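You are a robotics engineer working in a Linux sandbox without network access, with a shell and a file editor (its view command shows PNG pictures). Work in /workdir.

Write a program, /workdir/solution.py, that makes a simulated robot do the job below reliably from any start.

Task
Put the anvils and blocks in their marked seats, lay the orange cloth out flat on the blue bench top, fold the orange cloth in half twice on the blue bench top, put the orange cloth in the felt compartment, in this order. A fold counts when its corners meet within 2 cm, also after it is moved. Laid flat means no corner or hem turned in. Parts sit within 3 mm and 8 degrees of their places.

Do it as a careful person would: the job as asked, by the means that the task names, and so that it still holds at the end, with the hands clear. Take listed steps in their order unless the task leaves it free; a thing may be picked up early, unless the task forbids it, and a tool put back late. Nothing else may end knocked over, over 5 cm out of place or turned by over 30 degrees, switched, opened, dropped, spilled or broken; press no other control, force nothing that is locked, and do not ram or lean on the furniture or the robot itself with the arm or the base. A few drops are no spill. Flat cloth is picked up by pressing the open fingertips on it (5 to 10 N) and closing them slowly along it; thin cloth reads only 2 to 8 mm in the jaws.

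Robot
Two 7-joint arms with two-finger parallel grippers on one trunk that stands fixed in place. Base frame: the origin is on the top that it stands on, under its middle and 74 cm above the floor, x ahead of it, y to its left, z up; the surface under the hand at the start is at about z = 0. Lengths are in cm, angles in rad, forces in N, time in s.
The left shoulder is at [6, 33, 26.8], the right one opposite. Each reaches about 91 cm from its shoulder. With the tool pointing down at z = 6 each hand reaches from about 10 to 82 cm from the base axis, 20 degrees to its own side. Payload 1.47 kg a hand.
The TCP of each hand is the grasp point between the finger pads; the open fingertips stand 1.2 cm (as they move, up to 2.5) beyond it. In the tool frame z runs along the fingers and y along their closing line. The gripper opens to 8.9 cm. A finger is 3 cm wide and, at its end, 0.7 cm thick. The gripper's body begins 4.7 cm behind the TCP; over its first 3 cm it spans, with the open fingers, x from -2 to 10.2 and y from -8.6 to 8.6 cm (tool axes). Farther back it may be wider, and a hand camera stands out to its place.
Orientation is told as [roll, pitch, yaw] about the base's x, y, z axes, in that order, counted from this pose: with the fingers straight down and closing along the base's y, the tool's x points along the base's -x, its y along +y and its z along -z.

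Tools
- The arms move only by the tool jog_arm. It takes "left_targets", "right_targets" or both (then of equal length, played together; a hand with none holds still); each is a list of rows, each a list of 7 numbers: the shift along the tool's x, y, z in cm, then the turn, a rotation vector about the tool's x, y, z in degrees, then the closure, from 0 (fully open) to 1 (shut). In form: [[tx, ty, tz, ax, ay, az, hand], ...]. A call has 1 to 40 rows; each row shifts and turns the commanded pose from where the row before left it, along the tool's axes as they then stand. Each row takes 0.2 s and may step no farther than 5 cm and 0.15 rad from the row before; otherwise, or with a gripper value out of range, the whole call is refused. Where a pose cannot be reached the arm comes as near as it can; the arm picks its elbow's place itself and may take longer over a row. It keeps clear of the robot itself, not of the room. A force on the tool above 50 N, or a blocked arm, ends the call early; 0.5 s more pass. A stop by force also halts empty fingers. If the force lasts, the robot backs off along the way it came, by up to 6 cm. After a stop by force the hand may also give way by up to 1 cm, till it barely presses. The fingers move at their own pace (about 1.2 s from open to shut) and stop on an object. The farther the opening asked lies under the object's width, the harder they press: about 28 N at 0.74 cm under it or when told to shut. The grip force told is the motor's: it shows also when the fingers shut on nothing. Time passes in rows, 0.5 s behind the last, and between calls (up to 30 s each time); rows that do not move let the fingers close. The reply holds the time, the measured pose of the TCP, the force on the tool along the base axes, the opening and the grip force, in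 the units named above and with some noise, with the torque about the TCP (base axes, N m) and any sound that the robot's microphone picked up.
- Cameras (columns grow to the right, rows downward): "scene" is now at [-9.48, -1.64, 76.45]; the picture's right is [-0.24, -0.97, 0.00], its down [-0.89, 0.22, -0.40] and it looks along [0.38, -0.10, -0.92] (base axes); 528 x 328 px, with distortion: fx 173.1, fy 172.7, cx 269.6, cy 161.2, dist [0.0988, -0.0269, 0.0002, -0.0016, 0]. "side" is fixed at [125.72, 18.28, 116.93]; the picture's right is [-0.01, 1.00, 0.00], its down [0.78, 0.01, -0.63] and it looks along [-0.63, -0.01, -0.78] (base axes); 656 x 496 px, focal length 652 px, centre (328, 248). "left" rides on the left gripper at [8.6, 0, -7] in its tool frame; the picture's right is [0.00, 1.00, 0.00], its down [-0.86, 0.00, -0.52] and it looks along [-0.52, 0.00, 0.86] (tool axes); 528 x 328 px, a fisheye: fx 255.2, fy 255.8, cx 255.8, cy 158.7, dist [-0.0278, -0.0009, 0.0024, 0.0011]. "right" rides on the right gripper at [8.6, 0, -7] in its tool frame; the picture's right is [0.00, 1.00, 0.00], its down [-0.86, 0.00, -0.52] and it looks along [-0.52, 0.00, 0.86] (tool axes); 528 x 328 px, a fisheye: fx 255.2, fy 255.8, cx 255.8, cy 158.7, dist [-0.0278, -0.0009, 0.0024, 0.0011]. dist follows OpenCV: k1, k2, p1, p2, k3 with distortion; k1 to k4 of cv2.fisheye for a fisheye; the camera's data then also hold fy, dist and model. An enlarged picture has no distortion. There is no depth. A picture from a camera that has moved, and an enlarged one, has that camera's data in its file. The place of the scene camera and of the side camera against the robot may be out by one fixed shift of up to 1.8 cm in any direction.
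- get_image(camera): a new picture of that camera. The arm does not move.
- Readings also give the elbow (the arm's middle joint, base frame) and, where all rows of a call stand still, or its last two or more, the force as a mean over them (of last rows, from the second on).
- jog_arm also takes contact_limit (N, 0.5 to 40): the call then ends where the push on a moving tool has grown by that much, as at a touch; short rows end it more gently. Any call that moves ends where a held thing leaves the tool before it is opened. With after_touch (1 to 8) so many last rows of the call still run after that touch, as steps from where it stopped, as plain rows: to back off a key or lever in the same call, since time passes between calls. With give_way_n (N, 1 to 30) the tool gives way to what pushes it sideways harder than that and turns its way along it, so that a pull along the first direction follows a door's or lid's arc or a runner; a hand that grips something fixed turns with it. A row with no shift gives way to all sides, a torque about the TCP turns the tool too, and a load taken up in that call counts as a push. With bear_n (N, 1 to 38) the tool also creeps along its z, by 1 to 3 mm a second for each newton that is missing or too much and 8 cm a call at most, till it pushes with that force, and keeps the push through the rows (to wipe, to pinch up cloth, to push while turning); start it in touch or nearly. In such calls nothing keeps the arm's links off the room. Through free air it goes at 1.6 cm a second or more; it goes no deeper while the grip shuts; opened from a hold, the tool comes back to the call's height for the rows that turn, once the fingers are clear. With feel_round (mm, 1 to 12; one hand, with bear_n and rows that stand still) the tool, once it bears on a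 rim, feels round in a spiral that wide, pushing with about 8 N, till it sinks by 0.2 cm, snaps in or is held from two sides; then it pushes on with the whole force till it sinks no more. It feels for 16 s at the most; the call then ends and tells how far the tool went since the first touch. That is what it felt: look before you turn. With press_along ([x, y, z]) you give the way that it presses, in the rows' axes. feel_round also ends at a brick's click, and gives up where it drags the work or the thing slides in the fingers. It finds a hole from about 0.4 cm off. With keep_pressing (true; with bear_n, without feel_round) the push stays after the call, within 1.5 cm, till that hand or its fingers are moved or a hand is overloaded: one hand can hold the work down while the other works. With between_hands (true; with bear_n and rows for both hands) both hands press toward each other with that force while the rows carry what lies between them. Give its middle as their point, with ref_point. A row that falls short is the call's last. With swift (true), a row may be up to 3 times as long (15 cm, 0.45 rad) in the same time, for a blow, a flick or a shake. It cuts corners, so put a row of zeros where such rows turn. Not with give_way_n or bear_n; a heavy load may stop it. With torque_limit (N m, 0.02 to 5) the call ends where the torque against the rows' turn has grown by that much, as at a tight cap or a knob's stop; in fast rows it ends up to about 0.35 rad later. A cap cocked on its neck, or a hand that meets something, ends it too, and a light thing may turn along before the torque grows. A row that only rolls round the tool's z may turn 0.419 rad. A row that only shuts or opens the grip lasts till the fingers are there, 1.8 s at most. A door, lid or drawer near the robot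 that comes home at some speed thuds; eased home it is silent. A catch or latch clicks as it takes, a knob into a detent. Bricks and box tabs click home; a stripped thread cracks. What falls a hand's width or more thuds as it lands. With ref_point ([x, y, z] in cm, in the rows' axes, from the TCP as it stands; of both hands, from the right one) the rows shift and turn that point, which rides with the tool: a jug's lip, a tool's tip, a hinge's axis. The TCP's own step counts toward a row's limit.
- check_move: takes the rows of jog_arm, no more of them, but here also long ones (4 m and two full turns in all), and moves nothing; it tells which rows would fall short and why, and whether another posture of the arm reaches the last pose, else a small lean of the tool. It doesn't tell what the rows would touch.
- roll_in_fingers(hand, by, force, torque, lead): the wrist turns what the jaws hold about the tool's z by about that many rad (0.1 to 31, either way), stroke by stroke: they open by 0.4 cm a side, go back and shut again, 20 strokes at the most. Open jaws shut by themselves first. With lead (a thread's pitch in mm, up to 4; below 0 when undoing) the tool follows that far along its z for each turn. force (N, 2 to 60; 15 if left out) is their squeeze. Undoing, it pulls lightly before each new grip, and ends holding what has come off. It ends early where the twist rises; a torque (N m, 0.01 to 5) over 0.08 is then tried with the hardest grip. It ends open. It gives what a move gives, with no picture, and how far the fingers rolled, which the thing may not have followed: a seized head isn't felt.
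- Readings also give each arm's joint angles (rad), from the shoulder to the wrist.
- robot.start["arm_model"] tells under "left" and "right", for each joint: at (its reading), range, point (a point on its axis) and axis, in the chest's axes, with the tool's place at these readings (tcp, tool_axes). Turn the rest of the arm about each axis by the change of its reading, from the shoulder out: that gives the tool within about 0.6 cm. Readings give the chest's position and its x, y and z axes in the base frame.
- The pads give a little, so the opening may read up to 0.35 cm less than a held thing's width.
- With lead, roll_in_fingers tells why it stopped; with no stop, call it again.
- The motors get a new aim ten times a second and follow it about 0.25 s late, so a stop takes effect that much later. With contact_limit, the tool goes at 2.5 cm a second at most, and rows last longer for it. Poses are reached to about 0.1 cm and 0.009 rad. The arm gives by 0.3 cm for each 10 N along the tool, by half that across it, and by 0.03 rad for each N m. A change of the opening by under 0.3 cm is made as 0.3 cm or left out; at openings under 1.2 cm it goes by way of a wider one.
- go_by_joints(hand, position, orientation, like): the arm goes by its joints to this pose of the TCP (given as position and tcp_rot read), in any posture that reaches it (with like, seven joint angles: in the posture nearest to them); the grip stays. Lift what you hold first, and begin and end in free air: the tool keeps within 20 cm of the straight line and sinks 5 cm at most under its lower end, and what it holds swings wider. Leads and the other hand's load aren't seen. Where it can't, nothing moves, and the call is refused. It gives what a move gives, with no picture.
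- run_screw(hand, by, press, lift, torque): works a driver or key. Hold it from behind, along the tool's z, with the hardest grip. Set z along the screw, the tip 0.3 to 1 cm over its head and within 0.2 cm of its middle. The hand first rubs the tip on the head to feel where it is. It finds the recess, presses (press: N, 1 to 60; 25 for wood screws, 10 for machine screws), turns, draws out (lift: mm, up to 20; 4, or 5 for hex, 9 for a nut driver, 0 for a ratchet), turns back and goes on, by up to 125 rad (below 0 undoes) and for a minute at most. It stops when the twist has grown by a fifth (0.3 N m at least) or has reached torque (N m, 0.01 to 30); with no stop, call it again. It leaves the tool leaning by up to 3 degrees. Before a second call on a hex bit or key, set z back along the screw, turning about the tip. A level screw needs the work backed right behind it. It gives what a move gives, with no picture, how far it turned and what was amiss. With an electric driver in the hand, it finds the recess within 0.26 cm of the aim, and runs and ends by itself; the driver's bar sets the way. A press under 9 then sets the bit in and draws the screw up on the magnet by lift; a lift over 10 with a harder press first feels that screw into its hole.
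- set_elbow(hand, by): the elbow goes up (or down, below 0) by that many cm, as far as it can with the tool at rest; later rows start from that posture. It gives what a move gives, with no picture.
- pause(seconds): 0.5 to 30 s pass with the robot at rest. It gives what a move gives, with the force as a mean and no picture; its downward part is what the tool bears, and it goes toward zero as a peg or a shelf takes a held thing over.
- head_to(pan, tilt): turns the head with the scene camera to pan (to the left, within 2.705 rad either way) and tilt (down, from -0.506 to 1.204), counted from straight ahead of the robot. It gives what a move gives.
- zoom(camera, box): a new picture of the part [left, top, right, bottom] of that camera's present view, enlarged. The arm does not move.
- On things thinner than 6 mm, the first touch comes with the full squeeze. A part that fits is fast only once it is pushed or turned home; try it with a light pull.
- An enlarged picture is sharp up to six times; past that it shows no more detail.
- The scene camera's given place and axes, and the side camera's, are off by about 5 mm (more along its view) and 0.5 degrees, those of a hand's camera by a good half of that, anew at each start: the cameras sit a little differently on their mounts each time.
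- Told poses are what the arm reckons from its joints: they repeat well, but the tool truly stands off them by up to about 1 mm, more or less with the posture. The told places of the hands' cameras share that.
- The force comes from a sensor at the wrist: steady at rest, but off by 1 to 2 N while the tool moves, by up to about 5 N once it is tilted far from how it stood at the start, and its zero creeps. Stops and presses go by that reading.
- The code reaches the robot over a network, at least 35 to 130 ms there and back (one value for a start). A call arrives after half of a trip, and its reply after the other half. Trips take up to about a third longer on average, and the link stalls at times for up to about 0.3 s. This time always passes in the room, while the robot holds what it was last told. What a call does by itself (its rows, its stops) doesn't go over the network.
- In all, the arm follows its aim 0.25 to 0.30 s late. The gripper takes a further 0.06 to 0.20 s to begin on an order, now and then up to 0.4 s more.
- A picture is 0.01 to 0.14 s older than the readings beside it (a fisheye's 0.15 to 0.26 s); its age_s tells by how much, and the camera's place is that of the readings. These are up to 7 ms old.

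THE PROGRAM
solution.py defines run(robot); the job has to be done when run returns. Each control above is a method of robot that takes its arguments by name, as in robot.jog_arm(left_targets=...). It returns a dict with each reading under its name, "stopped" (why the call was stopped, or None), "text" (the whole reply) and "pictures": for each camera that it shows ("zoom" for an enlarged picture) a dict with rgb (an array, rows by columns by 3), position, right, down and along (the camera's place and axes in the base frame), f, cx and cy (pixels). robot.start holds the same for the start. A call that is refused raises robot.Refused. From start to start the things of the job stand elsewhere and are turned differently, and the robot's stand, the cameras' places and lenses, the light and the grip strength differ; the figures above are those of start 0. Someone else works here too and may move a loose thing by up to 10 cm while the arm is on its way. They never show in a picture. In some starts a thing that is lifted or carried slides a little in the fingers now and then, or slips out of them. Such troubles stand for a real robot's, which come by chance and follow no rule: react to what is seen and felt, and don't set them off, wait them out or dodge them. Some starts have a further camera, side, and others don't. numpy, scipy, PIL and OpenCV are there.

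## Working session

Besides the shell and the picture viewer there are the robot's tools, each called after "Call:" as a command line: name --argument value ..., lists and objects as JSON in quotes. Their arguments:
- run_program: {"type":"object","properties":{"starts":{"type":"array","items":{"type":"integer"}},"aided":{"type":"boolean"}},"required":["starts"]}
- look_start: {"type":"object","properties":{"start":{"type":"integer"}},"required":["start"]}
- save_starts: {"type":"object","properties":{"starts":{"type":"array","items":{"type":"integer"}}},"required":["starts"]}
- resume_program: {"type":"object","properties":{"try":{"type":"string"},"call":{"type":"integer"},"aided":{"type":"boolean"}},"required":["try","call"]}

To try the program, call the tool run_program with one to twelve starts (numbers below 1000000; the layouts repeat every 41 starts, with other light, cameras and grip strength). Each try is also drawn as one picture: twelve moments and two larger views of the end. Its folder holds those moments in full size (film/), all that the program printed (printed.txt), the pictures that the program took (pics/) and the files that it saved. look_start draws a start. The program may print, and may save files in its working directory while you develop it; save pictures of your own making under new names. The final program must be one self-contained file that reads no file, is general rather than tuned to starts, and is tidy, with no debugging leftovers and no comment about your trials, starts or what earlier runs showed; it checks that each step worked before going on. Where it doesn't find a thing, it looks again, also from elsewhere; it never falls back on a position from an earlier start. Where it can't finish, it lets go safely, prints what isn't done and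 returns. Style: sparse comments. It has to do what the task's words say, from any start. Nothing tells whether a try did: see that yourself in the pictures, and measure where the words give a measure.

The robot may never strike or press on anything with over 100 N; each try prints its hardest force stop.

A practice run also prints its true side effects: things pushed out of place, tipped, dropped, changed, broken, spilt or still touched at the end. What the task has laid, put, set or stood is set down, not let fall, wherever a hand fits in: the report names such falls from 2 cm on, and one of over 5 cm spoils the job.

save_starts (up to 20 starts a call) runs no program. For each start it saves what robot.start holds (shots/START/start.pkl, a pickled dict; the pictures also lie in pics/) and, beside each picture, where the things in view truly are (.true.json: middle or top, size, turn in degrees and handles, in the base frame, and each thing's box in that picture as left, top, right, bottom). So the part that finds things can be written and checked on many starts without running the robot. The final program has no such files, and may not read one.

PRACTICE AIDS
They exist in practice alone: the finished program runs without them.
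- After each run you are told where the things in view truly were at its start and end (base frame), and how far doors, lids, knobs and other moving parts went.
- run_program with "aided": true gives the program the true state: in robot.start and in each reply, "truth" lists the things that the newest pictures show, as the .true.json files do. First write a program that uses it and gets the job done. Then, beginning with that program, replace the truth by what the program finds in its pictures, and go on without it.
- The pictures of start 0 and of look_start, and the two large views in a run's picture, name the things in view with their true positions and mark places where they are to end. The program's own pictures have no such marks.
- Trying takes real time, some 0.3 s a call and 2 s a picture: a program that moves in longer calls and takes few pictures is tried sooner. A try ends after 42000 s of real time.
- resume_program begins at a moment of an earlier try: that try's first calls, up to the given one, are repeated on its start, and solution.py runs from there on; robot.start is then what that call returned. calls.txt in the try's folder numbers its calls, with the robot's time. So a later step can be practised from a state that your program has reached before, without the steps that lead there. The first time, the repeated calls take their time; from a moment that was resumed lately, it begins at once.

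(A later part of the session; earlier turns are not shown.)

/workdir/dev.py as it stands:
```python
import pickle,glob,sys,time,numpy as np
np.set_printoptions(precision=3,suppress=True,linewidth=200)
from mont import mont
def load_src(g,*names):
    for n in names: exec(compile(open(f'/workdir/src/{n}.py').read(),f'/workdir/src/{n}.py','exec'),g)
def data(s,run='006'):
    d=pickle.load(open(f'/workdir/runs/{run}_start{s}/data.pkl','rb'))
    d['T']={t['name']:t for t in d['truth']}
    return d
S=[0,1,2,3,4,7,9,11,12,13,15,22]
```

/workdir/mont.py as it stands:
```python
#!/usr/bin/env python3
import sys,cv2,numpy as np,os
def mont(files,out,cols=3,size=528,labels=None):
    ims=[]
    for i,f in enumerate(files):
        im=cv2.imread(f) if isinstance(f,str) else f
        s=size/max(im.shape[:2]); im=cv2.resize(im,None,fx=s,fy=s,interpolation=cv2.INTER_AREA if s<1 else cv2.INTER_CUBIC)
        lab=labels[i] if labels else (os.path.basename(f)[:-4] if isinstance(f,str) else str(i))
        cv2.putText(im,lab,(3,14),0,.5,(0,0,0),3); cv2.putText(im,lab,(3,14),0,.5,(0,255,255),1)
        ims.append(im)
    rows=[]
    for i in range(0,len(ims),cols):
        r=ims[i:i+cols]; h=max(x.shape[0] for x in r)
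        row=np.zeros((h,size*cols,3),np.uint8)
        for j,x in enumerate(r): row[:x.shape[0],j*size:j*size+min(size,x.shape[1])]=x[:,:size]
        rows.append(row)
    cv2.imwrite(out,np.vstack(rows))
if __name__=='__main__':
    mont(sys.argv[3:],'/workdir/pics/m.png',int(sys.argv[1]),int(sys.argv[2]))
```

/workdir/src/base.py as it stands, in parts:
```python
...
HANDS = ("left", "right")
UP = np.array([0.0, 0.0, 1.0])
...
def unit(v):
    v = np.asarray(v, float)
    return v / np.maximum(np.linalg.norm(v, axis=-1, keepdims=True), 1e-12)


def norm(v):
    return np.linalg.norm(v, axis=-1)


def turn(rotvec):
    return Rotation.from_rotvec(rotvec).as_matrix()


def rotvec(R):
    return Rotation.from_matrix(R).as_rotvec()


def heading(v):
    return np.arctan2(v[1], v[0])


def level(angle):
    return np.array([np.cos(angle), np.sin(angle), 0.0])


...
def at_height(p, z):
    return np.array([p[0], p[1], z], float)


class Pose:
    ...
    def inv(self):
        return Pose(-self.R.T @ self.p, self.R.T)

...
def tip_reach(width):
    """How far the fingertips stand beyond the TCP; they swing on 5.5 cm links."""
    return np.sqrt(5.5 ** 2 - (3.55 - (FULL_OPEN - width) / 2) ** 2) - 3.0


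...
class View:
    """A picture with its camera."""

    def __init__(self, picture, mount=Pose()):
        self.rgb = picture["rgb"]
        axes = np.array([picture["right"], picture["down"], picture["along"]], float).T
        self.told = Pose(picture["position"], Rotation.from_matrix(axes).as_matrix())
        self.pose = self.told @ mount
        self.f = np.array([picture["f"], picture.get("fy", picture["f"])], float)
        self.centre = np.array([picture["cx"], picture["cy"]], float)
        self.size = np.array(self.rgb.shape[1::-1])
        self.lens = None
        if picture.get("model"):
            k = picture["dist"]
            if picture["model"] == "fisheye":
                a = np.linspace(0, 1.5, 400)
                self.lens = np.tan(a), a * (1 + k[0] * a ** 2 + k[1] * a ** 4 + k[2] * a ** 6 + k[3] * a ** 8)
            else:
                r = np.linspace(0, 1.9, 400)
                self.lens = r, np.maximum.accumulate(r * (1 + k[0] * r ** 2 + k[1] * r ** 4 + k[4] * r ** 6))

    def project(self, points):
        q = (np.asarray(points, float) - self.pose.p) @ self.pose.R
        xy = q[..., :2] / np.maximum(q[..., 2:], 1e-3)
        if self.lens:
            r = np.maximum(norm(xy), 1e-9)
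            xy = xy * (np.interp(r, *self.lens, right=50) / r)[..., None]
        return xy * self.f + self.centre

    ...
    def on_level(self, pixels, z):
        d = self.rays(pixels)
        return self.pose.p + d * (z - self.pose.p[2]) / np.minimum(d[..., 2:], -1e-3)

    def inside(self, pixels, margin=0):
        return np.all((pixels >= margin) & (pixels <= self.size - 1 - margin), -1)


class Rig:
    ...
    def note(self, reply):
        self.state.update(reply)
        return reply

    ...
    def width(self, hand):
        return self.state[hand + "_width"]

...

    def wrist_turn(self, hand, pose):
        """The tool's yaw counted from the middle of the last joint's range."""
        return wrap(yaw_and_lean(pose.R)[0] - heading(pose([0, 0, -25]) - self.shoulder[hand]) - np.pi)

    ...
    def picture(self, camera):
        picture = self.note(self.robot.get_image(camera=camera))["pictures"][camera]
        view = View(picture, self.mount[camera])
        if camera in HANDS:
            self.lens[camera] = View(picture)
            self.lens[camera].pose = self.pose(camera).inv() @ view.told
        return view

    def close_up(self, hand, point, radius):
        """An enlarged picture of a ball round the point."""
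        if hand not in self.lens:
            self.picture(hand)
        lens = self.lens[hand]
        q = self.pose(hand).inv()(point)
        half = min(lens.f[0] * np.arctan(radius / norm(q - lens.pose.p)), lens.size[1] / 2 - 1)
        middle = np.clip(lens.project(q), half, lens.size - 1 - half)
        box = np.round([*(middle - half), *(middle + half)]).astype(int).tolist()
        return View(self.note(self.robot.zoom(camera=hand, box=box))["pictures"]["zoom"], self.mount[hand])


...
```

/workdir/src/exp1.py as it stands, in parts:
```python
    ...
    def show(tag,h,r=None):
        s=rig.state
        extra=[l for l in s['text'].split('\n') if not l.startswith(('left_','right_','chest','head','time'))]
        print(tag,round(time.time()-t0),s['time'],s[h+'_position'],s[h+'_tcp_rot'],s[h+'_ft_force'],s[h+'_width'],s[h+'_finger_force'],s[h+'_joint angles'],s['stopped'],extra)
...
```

View /workdir/pics/m.png

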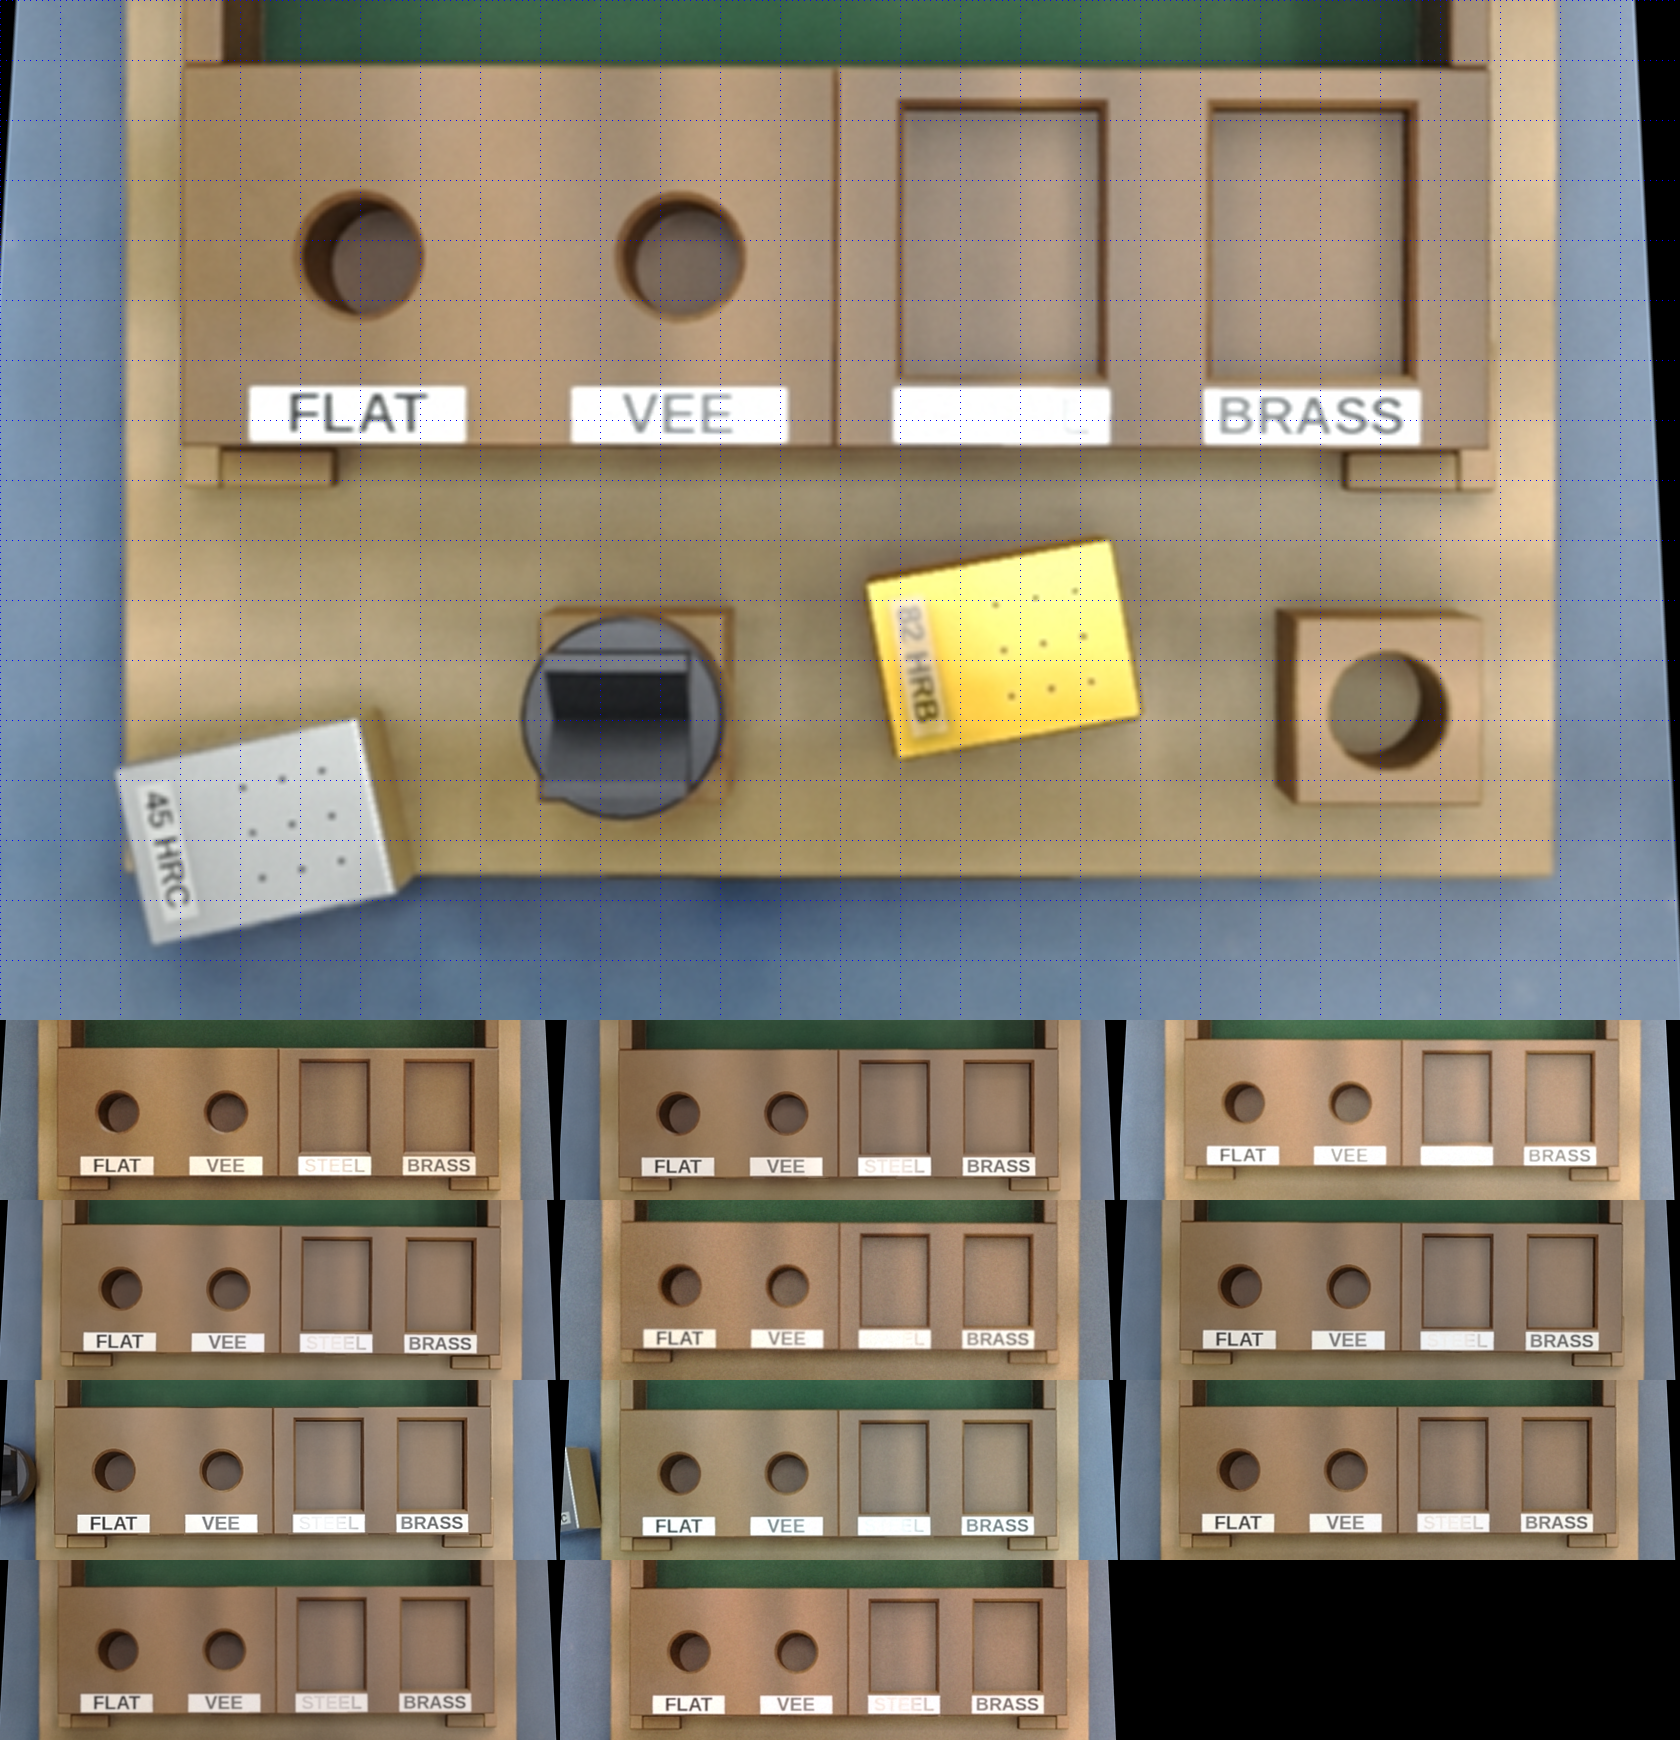

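```bash
cd /workdir; cat > src/shapes.py <<'E'


class Solid:
    """A box, or a cylinder along its z, given by its half sizes."""

    def __init__(self, half, pose, round_=False):
        self.half, self.round = np.array(half, float), round_
        self.pose = pose if isinstance(pose, Pose) else Pose(pose)

    def placed(self, pose):
        return Solid(self.half, pose @ self.pose, self.round)

    def distance(self, points):
        q = (points - self.pose.p) @ self.pose.R
        if self.round:
            d = np.stack([norm(q[..., :2]), np.abs(q[..., 2])], -1) - self.half[1:]
        else:
            d = np.abs(q) - self.half
        return norm(np.maximum(d, 0)) + np.minimum(d.max(-1), 0)

    def hit(self, origin, rays, grow=0.0):
        """The multiple of each ray at which it enters, or infinity."""
        o, d, half = (origin - self.pose.p) @ self.pose.R, rays @ self.pose.R + 1e-12, self.half + grow
        near, far = (-np.sign(d) * half - o) / d, (np.sign(d) * half - o) / d
        near, far = near.max(-1), far.min(-1)
        if self.round:
            a, b = (d[..., :2] ** 2).sum(-1), d[..., :2] @ o[:2]
            square = b * b - a * (o[:2] @ o[:2] - half[0] ** 2)
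            root = np.sqrt(np.maximum(square, 0))
            near, far = np.maximum(near, (-b - root) / a), np.minimum(far, (-b + root) / a)
        return np.where((near < far) & (far > 0), near, np.inf)


def hidden(solids, eye, points, grow=-0.03):
    out = np.zeros(points.shape[:-1], bool)
    for solid in solids:
        out |= solid.hit(eye, points - eye, grow) < 1
    return out


def line_edge(a, b, face1=UP, face2=UP, spacing=0.25):
    """Edge samples, each with its point, tangent and the normals of the faces that meet there."""
    a, b = np.array(a, float), np.array(b, float)
    n = max(1, round(norm(b - a) / spacing))
    return np.array([[a + (b - a) * (i + 0.5) / n, unit(b - a), unit(face1), unit(face2)] for i in range(n)])


def ring_edge(middle, radius, cap, side=True):
    n = round(2 * np.pi * radius / 0.25)
    spokes = [level(a) for a in np.arange(n) * 2 * np.pi / n]
    return np.array([[middle + r * radius, np.cross(UP, r), UP * cap, r if side else UP * cap] for r in spokes])


def frame_edge(middle, half_x, half_y, spacing=0.25):
    corners = np.array(middle) + np.array([[-1, -1, 0], [1, -1, 0], [1, 1, 0], [-1, 1, 0]]) * [half_x, half_y, 0]
    return np.vstack([line_edge(corners[i - 1], corners[i], spacing=spacing) for i in range(4)])


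def prism_edge(profile, half_x):
    """Edges of an anticlockwise (y, z) profile drawn out along x."""
    points = np.array([[0, y, z] for y, z in profile], float)
    x = np.array([1.0, 0, 0])
    faces = np.cross(np.roll(points, -1, 0) - points, x)
    edges = []
    for i, p in enumerate(points):
        edges.append(line_edge(p - x * half_x, p + x * half_x, faces[i - 1], faces[i]))
        edges += [line_edge(points[i - 1] + s * half_x, p + s * half_x, faces[i - 1], s) for s in (x, -x)]
    return np.vstack(edges)


def cylinder(radius, low, high):
    return Solid([radius, radius, (high - low) / 2], UP * (high + low) / 2, True)


def tilts(spacing, limit=180):
    """Rotations that tip z over by up to limit degrees, evenly spread."""
    out = []
    for tilt in np.radians(np.arange(0, limit + 1, spacing)):
        n = max(1, round(360 * np.sin(tilt) / spacing))
        out += [turn(level(a) * tilt) for a in np.arange(n) * 2 * np.pi / n]
    return out


def spins(count, span=np.pi):
    return [turn(UP * a) for a in np.arange(count) * span / count]


class Shape:
    def __init__(self, solids, edges=()):
        self.solids = solids
        rims = [ring_edge(s.pose.p + UP * cap * (s.half[2] - 0.04), s.half[0] - 0.04, cap)
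                for s in solids if s.round for cap in (1, -1)]
        self.edges = np.vstack([*edges, *rims])
        self.points = self.edges[:, 0]
        self.foot = min(s.pose.p[2] - s.half[2] for s in solids)

    def placed(self, pose):
        return [s.placed(pose) for s in self.solids]

    def outline(self, eye):
        """Points and tangents of the edges that show from eye, all in the shape's own frame."""
        facing = np.einsum("nij,nj->ni", self.edges[:, 2:], unit(eye - self.points)).max(1) > 0.02
        points, tangents = [self.points[facing]], [self.edges[facing, 1]]
        for s in self.solids:
            if s.round and norm(eye[:2]) > 0.25 * norm(eye):
                along = np.outer(np.arange(0.2 - s.half[2], s.half[2] - 0.1, 0.22), UP)
                for sign in (1, -1):
                    flank = level(heading(eye) + sign * np.arccos(min(1, s.half[0] / norm(eye[:2]))))
                    points.append(s.pose.p + flank * s.half[0] + along)
                    tangents.append(np.tile(UP, (len(along), 1)))
        points, tangents = np.vstack(points), np.vstack(tangents)
        shown = ~hidden(self.solids, eye, points, -0.07)
        return points[shown], tangents[shown]


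FLAT_ANVIL = Shape([cylinder(2.0, 0.25, 1.75), cylinder(0.9, -1.75, 0.29)])
VEE_BODY = Shape([cylinder(1.7, -0.1, 1.1), cylinder(0.9, -2.1, -0.06)])
VEE_ANVIL = Shape(VEE_BODY.solids + [Solid([1.2, 0.25, 0.55], [0, y, 1.55]) for y in (0.95, -0.95)],
                  [prism_edge([(0, 1.1), (1.2, 1.1), (1.2, 2.1), (0.95, 2.1)], 1.2),
                   prism_edge([(0, 1.1), (-0.95, 2.1), (-1.2, 2.1), (-1.2, 1.1)], 1.2)])
BLOCK = Shape([Solid([1.6, 2.2, 0.9], [0, 0, 0])], [prism_edge([(-2.2, -0.9), (2.2, -0.9), (2.2, 0.9), (-2.2, 0.9)], 1.6)])
SHAPES = {"flat anvil": FLAT_ANVIL, "vee anvil": VEE_ANVIL, "steel block": BLOCK, "brass block": BLOCK}

# The case's frame: origin on the bench under its middle, x along the labels as they read, y toward the felt.
CASE_TOP = 4.2
FELT = np.array([0.0, 2.8, 1.8])
FELT_HALF = np.array([10.2, 10.0])
SEATS = {"flat anvil": [-8.05, -10.4, 3.95], "vee anvil": [-2.65, -10.4, 4.3],
         "steel block": [2.8, -10.15, 4.3], "brass block": [8.0, -10.15, 4.3]}
LABELS = np.array([[seat[0], -13.07, CASE_TOP] for seat in SEATS.values()])
BOARD = Solid([13, 18, 0.6], [0, -3.4, 0.6])
STANDS = [Solid([1.6, 1.6, 1.1], [x, -18.15, 2.3]) for x in (-3.5, 9.5)]
CASE = Shape([BOARD, *STANDS, Solid([11, 3.2, 1.5], [0, -10.4, 2.7]), Solid([11, 0.4, 1.5], [0, 13.2, 2.7]),
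              Solid([*FELT_HALF, 0.3], FELT - UP * 0.3), *[Solid([0.4, 10.4, 1.5], [x, 3.2, 2.7]) for x in (-10.6, 10.6)],
              *[Solid([1.35, 1.35, 0.25], [x, y, 1.45]) for x in (-10.4, 10.4) for y in (-13, 13)]],
             [*[frame_edge(label, 1.8, 0.45) for label in LABELS], frame_edge(UP * CASE_TOP, 11, 13.6, 1.0),
              frame_edge(at_height(FELT, CASE_TOP), *FELT_HALF, 0.7), frame_edge([0, -3.4, 1.2], 13, 18, 1.5)])


def gripper_solids(width):
    """The fingers, their links and the hand's body, in the tool frame."""
    tip, solids = tip_reach(width), []
    for side in (1, -1):
        solids += [Solid([1.55, 0.36, 1.0], [0, side * (width / 2 + 0.36), tip - 1.0]),
                   Solid([1.55, 0.6, 2.3], [0, side * (width / 2 + 0.6), tip - 3.9]),
                   Solid([1.7, 1.7, 2.0], [0, side * (width / 2 + 2.2), tip - 6.3])]
    return solids + [Solid([3.8, 5.5, 5.0], [0, 0, -12.5]), Solid([4.5, 4.5, 8.0], [0, 0, -22], True)]
E
cat > src/vision.py <<'E'


def sample(image, pixels):
    pixels = np.asarray(pixels, np.float32)
    flat = pixels.reshape(-1, pixels.shape[-2], 2)
    values = cv2.remap(image, flat[..., 0], flat[..., 1], cv2.INTER_LINEAR, borderMode=cv2.BORDER_REPLICATE)
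    return values.reshape(pixels.shape[:-1] + image.shape[2:])


def pixel_grid(size):
    return np.stack(np.meshgrid(np.arange(size[0]), np.arange(size[1])), -1).astype(float)


def blur(image, sigma):
    return cv2.GaussianBlur(image.astype(np.float32), (0, 0), sigma)


def colours(rgb):
    """Hue in degrees, saturation and brightness."""
    return np.moveaxis(cv2.cvtColor(blur(rgb, 0.8) / 255, cv2.COLOR_RGB2HSV), -1, 0)


def blobs(mask):
    contours = cv2.findContours(mask.astype(np.uint8), cv2.RETR_EXTERNAL, cv2.CHAIN_APPROX_NONE)[0]
    return [c[:, 0].astype(float) for c in sorted(contours, key=cv2.contourArea, reverse=True) if len(c) > 7]


def area(points):
    return cv2.contourArea(np.float32(points[:, :2]))


def box_round(points):
    """Middle, long and short side, and direction of the long side of the least rectangle round level points."""
    middle, sides, angle = cv2.minAreaRect(np.float32(points[:, :2]))
    return at_height(middle, 0), max(sides), min(sides), level(np.radians(angle + (90 if sides[1] > sides[0] else 0)))


def in_sight(view, points, margin=2):
    return view.inside(view.project(points), margin) & ~hidden(view.fingers, view.pose.p, points, 0.25)


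def match_edges(view, points, tangents, reach):
    """Search across each model edge for the picture's edge: found or not, where, and the edge's normal."""
    pixels = view.project(points)
    along = unit(view.project(points + 0.01 * tangents) - pixels)
    normals = along[:, ::-1] * [1, -1]
    scale = view.f[0] / norm(points.mean(0) - view.pose.p)
    if view.tone is None:
        view.tone = np.sqrt(blur(view.rgb, 0.7) + 8)
    span = max(2.0, reach * scale)
    steps = np.arange(-np.ceil(span) - 1.5, np.ceil(span) + 2, 0.5)
    probes = pixels[:, None] + steps[:, None] * normals[:, None]
    profile = sum(sample(view.tone, probes + along[:, None] * s * scale) for s in (-0.1, -0.05, 0, 0.05, 0.1)) / 5
    slope, steps = norm(profile[:, 2:] - profile[:, :-2]), steps[2:-2]
    left, mid, right = slope[:, :-2], slope[:, 1:-1], slope[:, 2:]
    merit = (mid >= left) * (mid > right) * (mid > 0.13) * np.sqrt(mid) * np.exp(-(steps / span) ** 2)
    best = np.arange(len(points)), merit.argmax(1)
    offset = steps[best[1]] + 0.25 * (right - left)[best] / np.maximum((2 * mid - left - right)[best], 1e-6)
    return merit[best] > 0, pixels + offset[:, None] * normals, normals / scale


def edge_pairs(view, shape, pose, reach, screens=()):
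    """Model points with the pixels and normals (cm per pixel) that they match, and how many should show."""
    points, tangents = shape.outline(pose.inv()(view.pose.p))
    world = pose(points)
    shown = in_sight(view, world, 4) & ~hidden(screens, view.pose.p, world, -0.1)
    if shown.sum() < 4:
        return np.zeros((0, 3)), np.zeros((0, 2)), np.zeros((0, 2)), 0
    found, pixels, normals = match_edges(view, world[shown], tangents[shown] @ pose.R.T, reach)
    return points[shown][found], pixels[found], normals[found], shown.sum()


def fit_pose(views, shape, pose, screens=(), reaches=(0.3, 0.3, 0.2, 0.2, 0.12, 0.12, 0.1), freedom=np.eye(6)):
    """Align a shape's edges with the views by the shifts and turns in freedom; gives the share that agrees too."""
    agreement = 0.0
    for reach in reaches:
        slopes, misses, expected = [np.zeros((0, 6))], [np.zeros(0)], 0
        for view in views:
            points, pixels, normals, count = edge_pairs(view, shape, pose, reach, screens)
            world = pose(points)
            seen = view.project(world)
            pull = np.stack([((view.project(world + 0.01 * e) - seen) * normals).sum(1) * 100 for e in np.eye(3)], 1)
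            slopes.append(np.hstack([pull, np.cross(world - pose.p, pull)]))
            misses.append(((pixels - seen) * normals).sum(1))
            expected += count
        slopes, misses = np.vstack(slopes) @ freedom.T, np.concatenate(misses)
        if len(misses) < 10:
            return pose, 0.0
        change = np.zeros(len(freedom))
        for _ in range(5):
            weighted = slopes.T / (1 + ((misses - slopes @ change) / (0.35 * reach)) ** 2) ** 2
            change = np.linalg.solve(weighted @ slopes + 0.5 * np.eye(len(freedom)), weighted @ misses)
        agreement = np.exp(-((misses - slopes @ change) / 0.08) ** 2).sum() / (expected + 5)
        change = change @ freedom
        pose = Pose(pose.p + change[:3], turn(change[3:]) @ pose.R)
    return pose, agreement


def find_felt(view):
    hue, saturation, _ = colours(view.rgb)
    for blob in blobs((hue > 85) & (hue < 178) & (saturation > 0.2))[:8]:
        outline = view.on_level(blob, 3.0)
        middle, long, short, _ = box_round(outline)
        if norm(middle) < 75 and long < 27 and short > 9 and area(outline) > 130:
            return middle
    return None


def find_labels(view):
    """Middles of the white seat labels in view."""
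    pale = blur(view.rgb.min(-1), 0.7)
    found = []
    for threshold in range(230, 90, -15):
        for blob in blobs(pale > threshold):
            if 20 < len(blob) < 700:
                middle, long, short, _ = box_round(view.on_level(blob, CASE_TOP))
                if abs(long - 3.6) < 0.35 and abs(short - 0.9) < 0.25 and all(norm(middle - f) > 1 for f in found):
                    found.append(middle)
    return np.reshape(found, (-1, 3)) + UP * CASE_TOP


def rough_case(view):
    """The case's pose from its felt and its row of labels."""
    felt, labels = find_felt(view), find_labels(view)
    if felt is None:
        return None
    best, best_miss = None, 2.6
    for a in labels:
        for b in labels:
            for i, j in ((0, 3), (0, 2), (1, 3)):
                if abs(norm(b - a) - norm(LABELS[j] - LABELS[i])) < 0.6:
                    R = turn(UP * heading(b - a))
                    case = Pose((a + b - R @ (LABELS[i] + LABELS[j])) / 2, R)
                    miss = np.minimum(norm(case(LABELS)[:, None] - labels).min(1), 1.2).sum()
                    miss += 0.3 * norm(at_height(case(FELT), 0) - felt)
                    if miss < best_miss:
                        best, best_miss = case, miss
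    return best


def calibrate(views, case, move_case=True):
    """Solve for how the camera truly sits on its hand, and for the case, from views from several sides."""
    def unpack(x):
        return Pose(x[:3], turn(x[3:6])), case @ Pose([x[6], x[7], 0], turn(UP * x[8]))

    def misses(x):
        mount, pose = unpack(x)
        out = [0.03 * x / ([0.3] * 3 + [0.006] * 3 + ([9, 9, 9] if move_case else [0.1, 0.1, 0.003]))]
        for view, (points, pixels, normals, *_) in zip(views, pairs):
            view.pose = view.told @ mount
            out.append(((view.project(pose(points)) - pixels) * normals).sum(1))
        return np.concatenate(out)

    pairs = []
    for view in views:
        labels = find_labels(view)
        seen, known = np.nonzero(norm(labels[:, None] - case(LABELS)) < 1.8)
        pairs.append((np.repeat(LABELS[known], 2, 0), np.repeat(view.project(labels[seen]), 2, 0),
                      np.tile(np.eye(2) / 15, (len(seen), 1))))
    x = least_squares(misses, np.zeros(9), loss="soft_l1", f_scale=0.1, x_scale="jac").x
    for reach in (0.25, 0.15, 0.1):
        misses(x)
        pairs = [edge_pairs(view, CASE, unpack(x)[1], reach) for view in views]
        x = least_squares(misses, x, loss="cauchy", f_scale=0.05, x_scale="jac").x
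    agreement = np.exp(-(misses(x)[9:] / 0.08) ** 2).sum() / (sum(p[3] for p in pairs) + 5)
    return *unpack(x), agreement
E
python3 - <<'E'
import re
s=open('/workdir/src/base.py').read()
s=s.replace('''    def __init__(self, picture, mount=Pose()):
        self.rgb = picture["rgb"]
''','''    def __init__(self, picture, mount=Pose(), fingers=()):
        self.rgb, self.fingers, self.tone = picture["rgb"], fingers, None
''')
s=s.replace('view = View(picture, self.mount[camera])','view = View(picture, self.mount[camera], self.fingers())')
s=s.replace('''        return View(self.note(self.robot.zoom(camera=hand, box=box))["pictures"]["zoom"], self.mount[hand])''','''        picture = self.note(self.robot.zoom(camera=hand, box=box))["pictures"]["zoom"]
        return View(picture, self.mount[hand], self.fingers())''')
s=s.replace('''    def wrist_turn(self''','''    def fingers(self):
        return [solid.placed(self.pose(h)) for h in HANDS for solid in gripper_solids(self.width(h))]

    def wrist_turn(self''')
open('/workdir/src/base.py','w').write(s)
E
cat >> dev.py <<'E'
DEVSRC='''
def mkview(l,mount=Pose()):
    return View(l['pic'],mount,[x.placed(Pose(*l['tool'])) for x in gripper_solids(l.get('width',8.9))])
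def draw(view,items,up=1,crop=None):
    im=cv2.resize(view.rgb[...,::-1],None,fx=up,fy=up,interpolation=cv2.INTER_CUBIC)
    for shape,pose in items:
        p=view.project(pose(shape.outline(pose.inv()(view.pose.p))[0])) if hasattr(shape,'outline') else view.project(pose(shape))
        for q in (p+.5)*up-.5:
            if np.all(np.abs(q)<1e4): cv2.circle(im,tuple(np.round(q*8).astype(int).tolist()),6,(0,0,255),-1,cv2.LINE_AA,3)
    if crop is not None:
        c=view.project(crop[0])*up; r=crop[1]*view.f[0]/norm(crop[0]-view.pose.p)*up
        im=cv2.getRectSubPix(im,(int(2*r),int(2*r)),tuple(map(float,c)))
    return im
'''
E
cat > t1.py <<'E'
from dev import *
load_src(globals(),'base','shapes','vision'); exec(DEVSRC)
cal={}
for s in S:
    d=data(s); c=d['T']['anvil case']
    st=pickle.load(open(f'shots/{s}/start.pkl','rb'))
    t=time.time()
    rough=[rough_case(mkview(l)) for l in d['log'] if l['tag']=='wide']
    V=[mkview(l) for l in d['log'] if l['tag'] in('seats','wide') and l['hand']=='right']
    m,case,a=calibrate(V,rough[0])
    L=[mkview(l) for l in d['log'] if l['hand']=='left']
    m2,case2,a2=calibrate(L,case)
    per=[fit_pose([v],CASE,case,freedom=np.eye(6)[[0,1,2,5]])[0].p-case.p for v in V[1::2]]
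    print(s,[r is not None for r in rough],c['centre'][:2],case.p[:2],round(np.degrees(heading(case.R[:,0])),2),m.p,np.degrees(rotvec(m.R)),round(a,2),'L',case2.p[:2],round(a2,2),np.abs(per).max(0),round(time.time()-t,1))
    cal[s]=((m.p,m.R),(case.p,case.R))
pickle.dump(cal,open('cal.pkl','wb'))
for s in range(30):
    st=pickle.load(open(f'shots/{s}/start.pkl','rb'))
    print(s,[(lambda f:None if f is None else f[:2].round().tolist())(find_felt(View(p))) for p in st['pictures'].values()],end='; ')
mont([draw(v,[(CASE,case)],2) for v in V[1:4:2]],'pics/m.png',2,900)
E
python3 t1.py
```

```text
0 [True, True, True, True] [27.6, -1.5] [27.64  -1.586] 45.38 [ 0.113  0.056 -0.246] [-0.387  0.177 -0.485] 0.59 L [27.355 -1.61 ] 0.73 [0.085 0.044 0.132] 0.6
1 [True, True, True, True] [27.6, -1.5] [27.451 -1.859] 46.93 [-0.441 -0.148  0.21 ] [-0.191  1.182 -1.649] 0.59 L [27.482 -1.425] 0.68 [0.084 0.049 0.091] 0.6
2 [True, True, True, True] [20.6, -8.6] [20.051 -9.07 ] 47.48 [-0.391 -0.4    0.101] [-0.122  0.76  -2.286] 0.6 L [20.32  -8.659] 0.71 [0.027 0.054 0.164] 0.6
3 [True, True, False, True] [27.6, -1.5] [27.615 -1.49 ] 45.3 [-0.024  0.155 -0.319] [-0.345  0.141 -0.365] 0.58 L [27.101 -1.921] 0.68 [0.044 0.066 0.179] 0.6
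4 [True, True, False, True] [27.6, -1.5] [27.26 -1.98] 47.73 [-0.616 -0.018  0.079] [-0.024  1.338 -2.82 ] 0.64 L [27.798 -1.445] 0.74 [0.056 0.045 0.139] 0.8
7 [True, True, True, True] [27.6, -1.5] [27.608 -1.566] 45.45 [-0.029  0.093 -0.179] [-0.227  0.351 -0.534] 0.63 L [27.652 -1.34 ] 0.72 [0.042 0.068 0.156] 0.9
9 [True, True, True, True] [27.6, -1.5] [27.779 -1.281] 44.24 [ 0.292 -0.036  0.218] [-0.152 -0.308  0.258] 0.59 L [27.549 -1.591] 0.65 [0.142 0.106 0.112] 1.0
11 [True, True, True, True] [27.6, -1.5] [27.613 -1.674] 45.72 [ 0.118 -0.176 -0.297] [-0.454  0.596 -0.59 ] 0.59 L [27.527 -1.477] 0.73 [0.051 0.025 0.07 ] 0.9
12 [True, True, True, True] [24.1, -5.0] [23.987 -5.233] 45.68 [-0.118 -0.051 -0.246] [-0.026  0.298 -0.317] 0.57 L [23.601 -5.597] 0.67 [0.099 0.066 0.059] 0.9
13 [True, True, True, True] [27.6, -1.5] [27.725 -1.503] 44.92 [ 0.335 -0.112 -0.224] [-0.337 -0.148  0.055] 0.61 L [27.577 -1.444] 0.69 [0.047 0.065 0.075] 0.9
15 [True, True, False, True] [27.6, -1.5] [27.021 -2.174] 48.11 [-0.451  0.025 -0.159] [-0.008  1.147 -2.869] 0.6 L [27.179 -1.796] 0.7 [0.057 0.084 0.131] 0.9
22 [True, True, False, True] [20.6, -8.6] [20.219 -9.026] 47.48 [-0.875 -0.057 -0.11 ] [ 0.024  1.02  -2.242] 0.64 L [20.222 -8.763] 0.68 [0.072 0.035 0.144] 1.0
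0 [[25.0, 2.0], [26.0, 1.0], [26.0, 1.0], [23.0, 1.0]]; 1 [[26.0, 1.0], [26.0, 1.0], [26.0, 0.0], [23.0, 0.0]]; 2 [[19.0, -6.0], None, None, [20.0, -11.0]]; 3 [[25.0, 1.0], [33.0, 1.0], None, None]; 4 [[26.0, 0.0], None, [26.0, 1.0], [25.0, -1.0]]; 5 [[24.0, 0.0], [27.0, 1.0], [26.0, -1.0], [24.0, 2.0]]; 6 [[27.0, 0.0], [26.0, 0.0], [25.0, 1.0], [26.0, 1.0]]; 7 [[25.0, 3.0], [26.0, 1.0], None, [25.0, 1.0]]; 8 [[26.0, 2.0], [33.0, 2.0], [26.0, 0.0], [26.0, 1.0]]; 9 [[26.0, -0.0], [26.0, 1.0], None, [25.0, -1.0]]; 10 [[26.0, 1.0], [26.0, 0.0], [25.0, 1.0], None]; 11 [[25.0, 1.0], [33.0, 1.0], [27.0, 1.0], [25.0, 1.0]]; 12 [[23.0, -4.0], None, [25.0, -4.0], None]; 13 [[26.0, 0.0], None, [26.0, 1.0], [24.0, 1.0]]; 14 [[26.0, 1.0], [26.0, 0.0], None, [25.0, -0.0]]; 15 [[26.0, -0.0], [33.0, 1.0], None, [26.0, 0.0]]; 16 [[25.0, 1.0], [26.0, 1.0], [26.0, 0.0], [24.0, -1.0]]; 17 [[26.0, 1.0], [27.0, 1.0], [26.0, 2.0], [25.0, 1.0]]; 18 [[25.0, -0.0], [26.0, 1.0], [26.0, 1.0], [24.0, 1.0]]; 19 [[27.0, 1.0], [26.0, 1.0], [27.0, -2.0], [25.0, 1.0]]; 20 [[27.0, 2.0], None, None, [25.0, 0.0]]; 21 [[26.0, 1.0], [26.0, 0.0], [28.0, 0.0], None]; 22 [[18.0, -7.0], None, None, None]; 23 [[26.0, 0.0], None, [25.0, 1.0], [24.0, 1.0]]; 24 [[26.0, 0.0], [33.0, 2.0], [27.0, -1.0], [25.0, -0.0]]; 25 [[26.0, 1.0], [33.0, 2.0], [26.0, 2.0], [26.0, 1.0]]; 26 [[26.0, 1.0], [26.0, 1.0], [25.0, 1.0], [24.0, 1.0]]; 27 [[25.0, 1.0], None, [27.0, 1.0], [24.0, 0.0]]; 28 [[26.0, -0.0], [33.0, 1.0], None, None]; 29 [[27.0, 0.0], None, None, [26.0, 0.0]]; 
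```

View /workdir/pics/m.png

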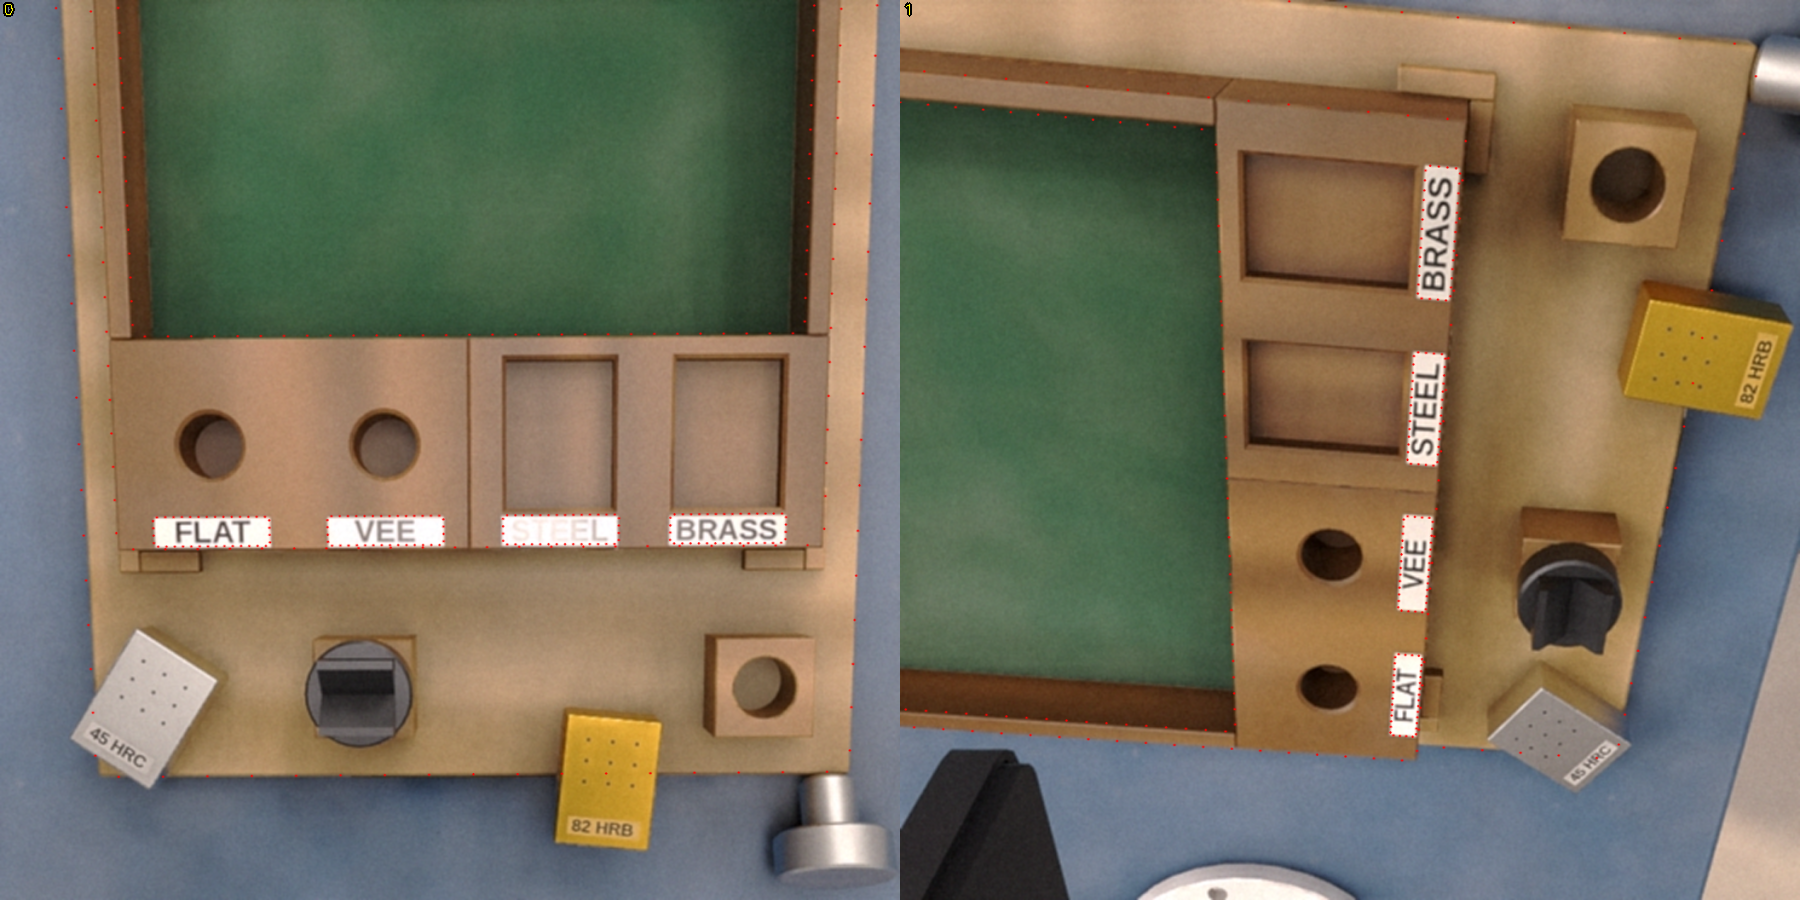

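```bash
cd /workdir; python3 - <<'E'
s=open('src/vision.py').read()
i=s.index('def calibrate')
s=s[:i]+'''def calibrate(views, case, case_doubt=3.0):
    """Solve for how the camera truly sits on its hand, and for the case, from views from several sides."""
    def unpack(x):
        return Pose(x[:3], turn(x[3:6])), case @ Pose([x[6], x[7], 0], turn(UP * x[8]))

    def misses(x):
        mount, pose = unpack(x)
        out = []
        for view, (points, pixels, normals, *_) in zip(views, pairs):
            view.pose = view.told @ mount
            out.append(((view.project(pose(points)) - pixels) * normals).sum(1))
        return np.concatenate(out)

    def solve(x, tolerance):
        weight = np.sqrt(60 / (len(misses(x)) + 1)) / 0.05 / (1 + (misses(x) / tolerance) ** 2)
        doubt = np.array([0.25] * 3 + [0.005] * 3 + [case_doubt, case_doubt, case_doubt / 20])
        return least_squares(lambda y: np.concatenate([y / doubt, misses(y) * weight]), x, x_scale=doubt).x

    pairs, x = [], np.zeros(9)
    for view in views:
        labels = find_labels(view)
        seen, known = np.nonzero(norm(labels[:, None] - case(LABELS)) < 1.8)
        pairs.append((np.repeat(LABELS[known], 2, 0), np.repeat(view.project(labels[seen]), 2, 0),
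                      np.tile(np.eye(2) * norm(case.p - view.pose.p) / view.f[0], (len(seen), 1))))
    for tolerance in (3.0, 0.3):
        x = solve(x, tolerance)
    for reach in (0.25, 0.15, 0.1):
        misses(x)
        pairs = [edge_pairs(view, CASE, unpack(x)[1], reach) for view in views]
        x = solve(x, reach * 0.7)
    agreement = np.exp(-(misses(x) / 0.08) ** 2).sum() / (sum(p[3] for p in pairs) + 5)
    return *unpack(x), agreement
'''
open('src/vision.py','w').write(s)
E
cat > t2.py <<'E'
from dev import *
load_src(globals(),'base','shapes','vision'); exec(DEVSRC)
# mean rectified pictures with the true case
acc={4.2:0,3.4:0,1.2:0}; k=40
for s in S:
    d=data(s); c=d['T']['anvil case']
    n=round((27.635-c['centre'][0])/3.5355)
    case=Pose([27.635-3.5355*n,-1.495-3.5355*n,0],turn(UP*np.pi/4))
    V=[mkview(l) for l in d['log'] if l['tag'] in('seats','wide') and l['hand']=='right']
    m,c2,a=calibrate(V,case)
    print(s,(c2.p-case.p)@case.R,round(np.degrees(heading(c2.R[:,0])),2),m.p,np.degrees(rotvec(m.R)),round(a,2))
    for z in acc:
      for v in V[1::2]:
        u,w=np.meshgrid(np.arange(-14,14,1/k),np.arange(-6,-23,-1/k))
        acc[z]=acc[z]+sample(v.rgb,v.project(c2(np.stack([u,w,0*u+z],-1)))).astype(np.float32)/48
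from scipy.signal import find_peaks
def prof(z,u=None,v=None):
    im=acc[z]
    if v is not None: p=im[int((-6-v)*k)-4:int((-6-v)*k)+5].mean(0); x=lambda i:-14+(i+1)/k
    else: p=im[:,int((u+14)*k)-4:int((u+14)*k)+5].mean(1); x=lambda i:-6-(i+1)/k
    g=norm(p[2:]-p[:-2]); pk=find_peaks(g,prominence=6)[0]
    print('z',z,'u',u,'v',v,[round(float(x(i+.5*(g[i+1]-g[i-1])/(2*g[i]-g[i-1]-g[i+1]))),2) for i in pk])
prof(4.2,v=-10.4);prof(4.2,v=-6.5);prof(4.2,v=-12.68);prof(4.2,u=-8.05);prof(4.2,u=-2.65);prof(4.2,u=-4.2);prof(4.2,u=2.8);prof(4.2,u=8)
prof(3.4,v=-18.15);prof(3.4,u=9.5);prof(1.2,v=-15.5);prof(1.2,u=0)
cv2.imwrite('pics/m.png',np.vstack([acc[4.2][:340],acc[3.4][380:]])[...,::-1])
E
python3 t2.py
```

```text
0 [ 0.055 -0.047  0.   ] 44.95 [ 0.191  0.151 -0.254] [-0.238  0.012 -0.075] 0.58
1 [ 0.083 -0.085  0.   ] 45.01 [ 0.098 -0.062  0.166] [-0.037  0.194  0.036] 0.58
2 [-0.132  0.07   0.   ] 45.18 [ 0.047 -0.273  0.058] [ 0.082 -0.107 -0.163] 0.57
3 [0.087 0.027 0.   ] 44.91 [ 0.05   0.2   -0.328] [-0.275 -0.012 -0.033] 0.58
4 [ 0.158 -0.006  0.   ] 44.7 [ 0.082 -0.011  0.062] [ 0.018  0.01  -0.094] 0.61
7 [ 0.081 -0.016  0.   ] 44.86 [ 0.108  0.124 -0.183] [-0.179  0.083 -0.016] 0.63
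9 [0.142 0.053 0.   ] 44.69 [0.174 0.002 0.191] [-0.087 -0.104 -0.086] 0.58
11 [ 0.02  -0.093  0.   ] 45.06 [ 0.306  0.008 -0.279] [-0.167  0.242 -0.022] 0.58
12 [-0.109 -0.056  0.   ] 45.25 [ 0.024 -0.039 -0.249] [0.006 0.042 0.007] 0.57
13 [ 0.018 -0.063  0.   ] 45.09 [ 0.229  0.028 -0.228] [-0.112  0.017 -0.069] 0.6
15 [-0.165  0.037  0.   ] 45.17 [ 0.193  0.053 -0.192] [ 0.067 -0.102 -0.185] 0.58
22 [ 0.054 -0.025  0.   ] 45.02 [-0.239 -0.064 -0.148] [ 0.055 -0.16  -0.054] 0.63
z 4.2 u None v -10.4 [-10.95, -8.96, -8.42, -6.92, -3.72, -1.52, -0.08, 0.05, 1.0, 1.13, 1.53, 4.1, 4.37, 4.56, 6.2, 6.63, 9.19, 9.45, 9.78, 10.97, 11.83]
z 4.2 u None v -6.5 [-12.91, -11.92, -10.93, -10.33, 10.32, 10.95, 11.59]
z 4.2 u None v -12.68 [-12.92, -11.72, -11.21, -10.94, -9.85, -9.17, -8.7, -8.58, -8.45, -7.8, -7.6, -7.42, -6.85, -6.22, -4.43, -3.57, -3.42, -3.13, -3.0, -2.88, -2.38, -2.24, -1.73, -0.8, -0.08, 0.05, 0.99, 1.39, 1.78, 1.92, 2.44, 2.56, 3.04, 3.18, 3.67, 3.81, 3.94, 4.61, 6.2, 6.47, 6.93, 7.14, 7.61, 7.95, 8.13, 8.49, 8.86, 9.09, 9.45, 9.83, 10.98, 11.62]
z 4.2 u -8.05 v None [-7.23, -9.32, -9.49, -11.47, -12.59, -13.26, -13.39, -13.54, -13.76, -13.98, -14.59, -14.71, -20.73, -21.32]
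z 4.2 u -2.65 v None [-7.24, -9.32, -9.48, -11.47, -12.58, -12.7, -12.82, -12.97, -13.1, -13.25, -13.37, -13.54, -13.96, -14.06, -14.18, -14.4, -14.59, -14.71, -16.33, -16.58, -17.04, -17.44, -18.42, -19.79, -20.82, -22.29]
z 4.2 u -4.2 v None [-7.25, -12.59, -13.54, -13.75, -13.96, -14.7, -15.2, -16.33, -16.57, -17.05, -17.42, -18.43, -19.07, -19.57, -19.82, -20.68, -21.33, -22.31]
z 4.2 u 2.8 v None [-7.24, -7.77, -8.1, -8.38, -12.58, -12.7, -12.8, -12.96, -13.08, -13.24, -13.36, -13.54, -13.96, -14.09, -14.21, -14.39, -14.57, -14.7, -15.19, -15.92, -16.13, -16.62, -19.42, -19.53, -20.24, -20.7, -22.28]
z 4.2 u 8 v None [-7.23, -7.77, -8.1, -8.38, -12.59, -12.75, -12.92, -13.07, -13.2, -13.54, -13.96, -14.19, -14.74, -14.89, -15.19, -16.33, -16.49, -19.58, -22.31]
z 3.4 u None v -18.15 [-12.09, -11.56, -8.54, -8.34, -5.4, -5.08, -4.54, -2.49, -1.75, -1.42, -0.59, 1.47, 4.46, 4.81, 6.66, 7.41, 7.89, 8.45, 9.08, 9.97, 10.48, 12.32, 13.32]
z 3.4 u 9.5 v None [-6.83, -7.1, -7.36, -7.64, -7.88, -12.11, -12.24, -12.36, -12.62, -12.77, -12.88, -13.03, -13.14, -13.28, -13.63, -13.76, -13.87, -14.03, -14.29, -14.41, -14.74, -15.22, -15.48, -16.25, -16.57, -17.09, -19.09, -19.68, -20.29, -22.08]
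z 1.2 u None v -15.5 [-12.97, -8.98, 1.49, 4.7, 12.94]
z 1.2 u 0 v None [-6.78, -11.78, -11.92, -12.46, -12.6, -12.83, -13.02, -13.19, -13.48, -21.38, -21.7][ WARN:0@14.784] global loadsave.cpp:1063 imwrite_ Unsupported depth image for selected encoder is fallbacked to CV_8U.
```

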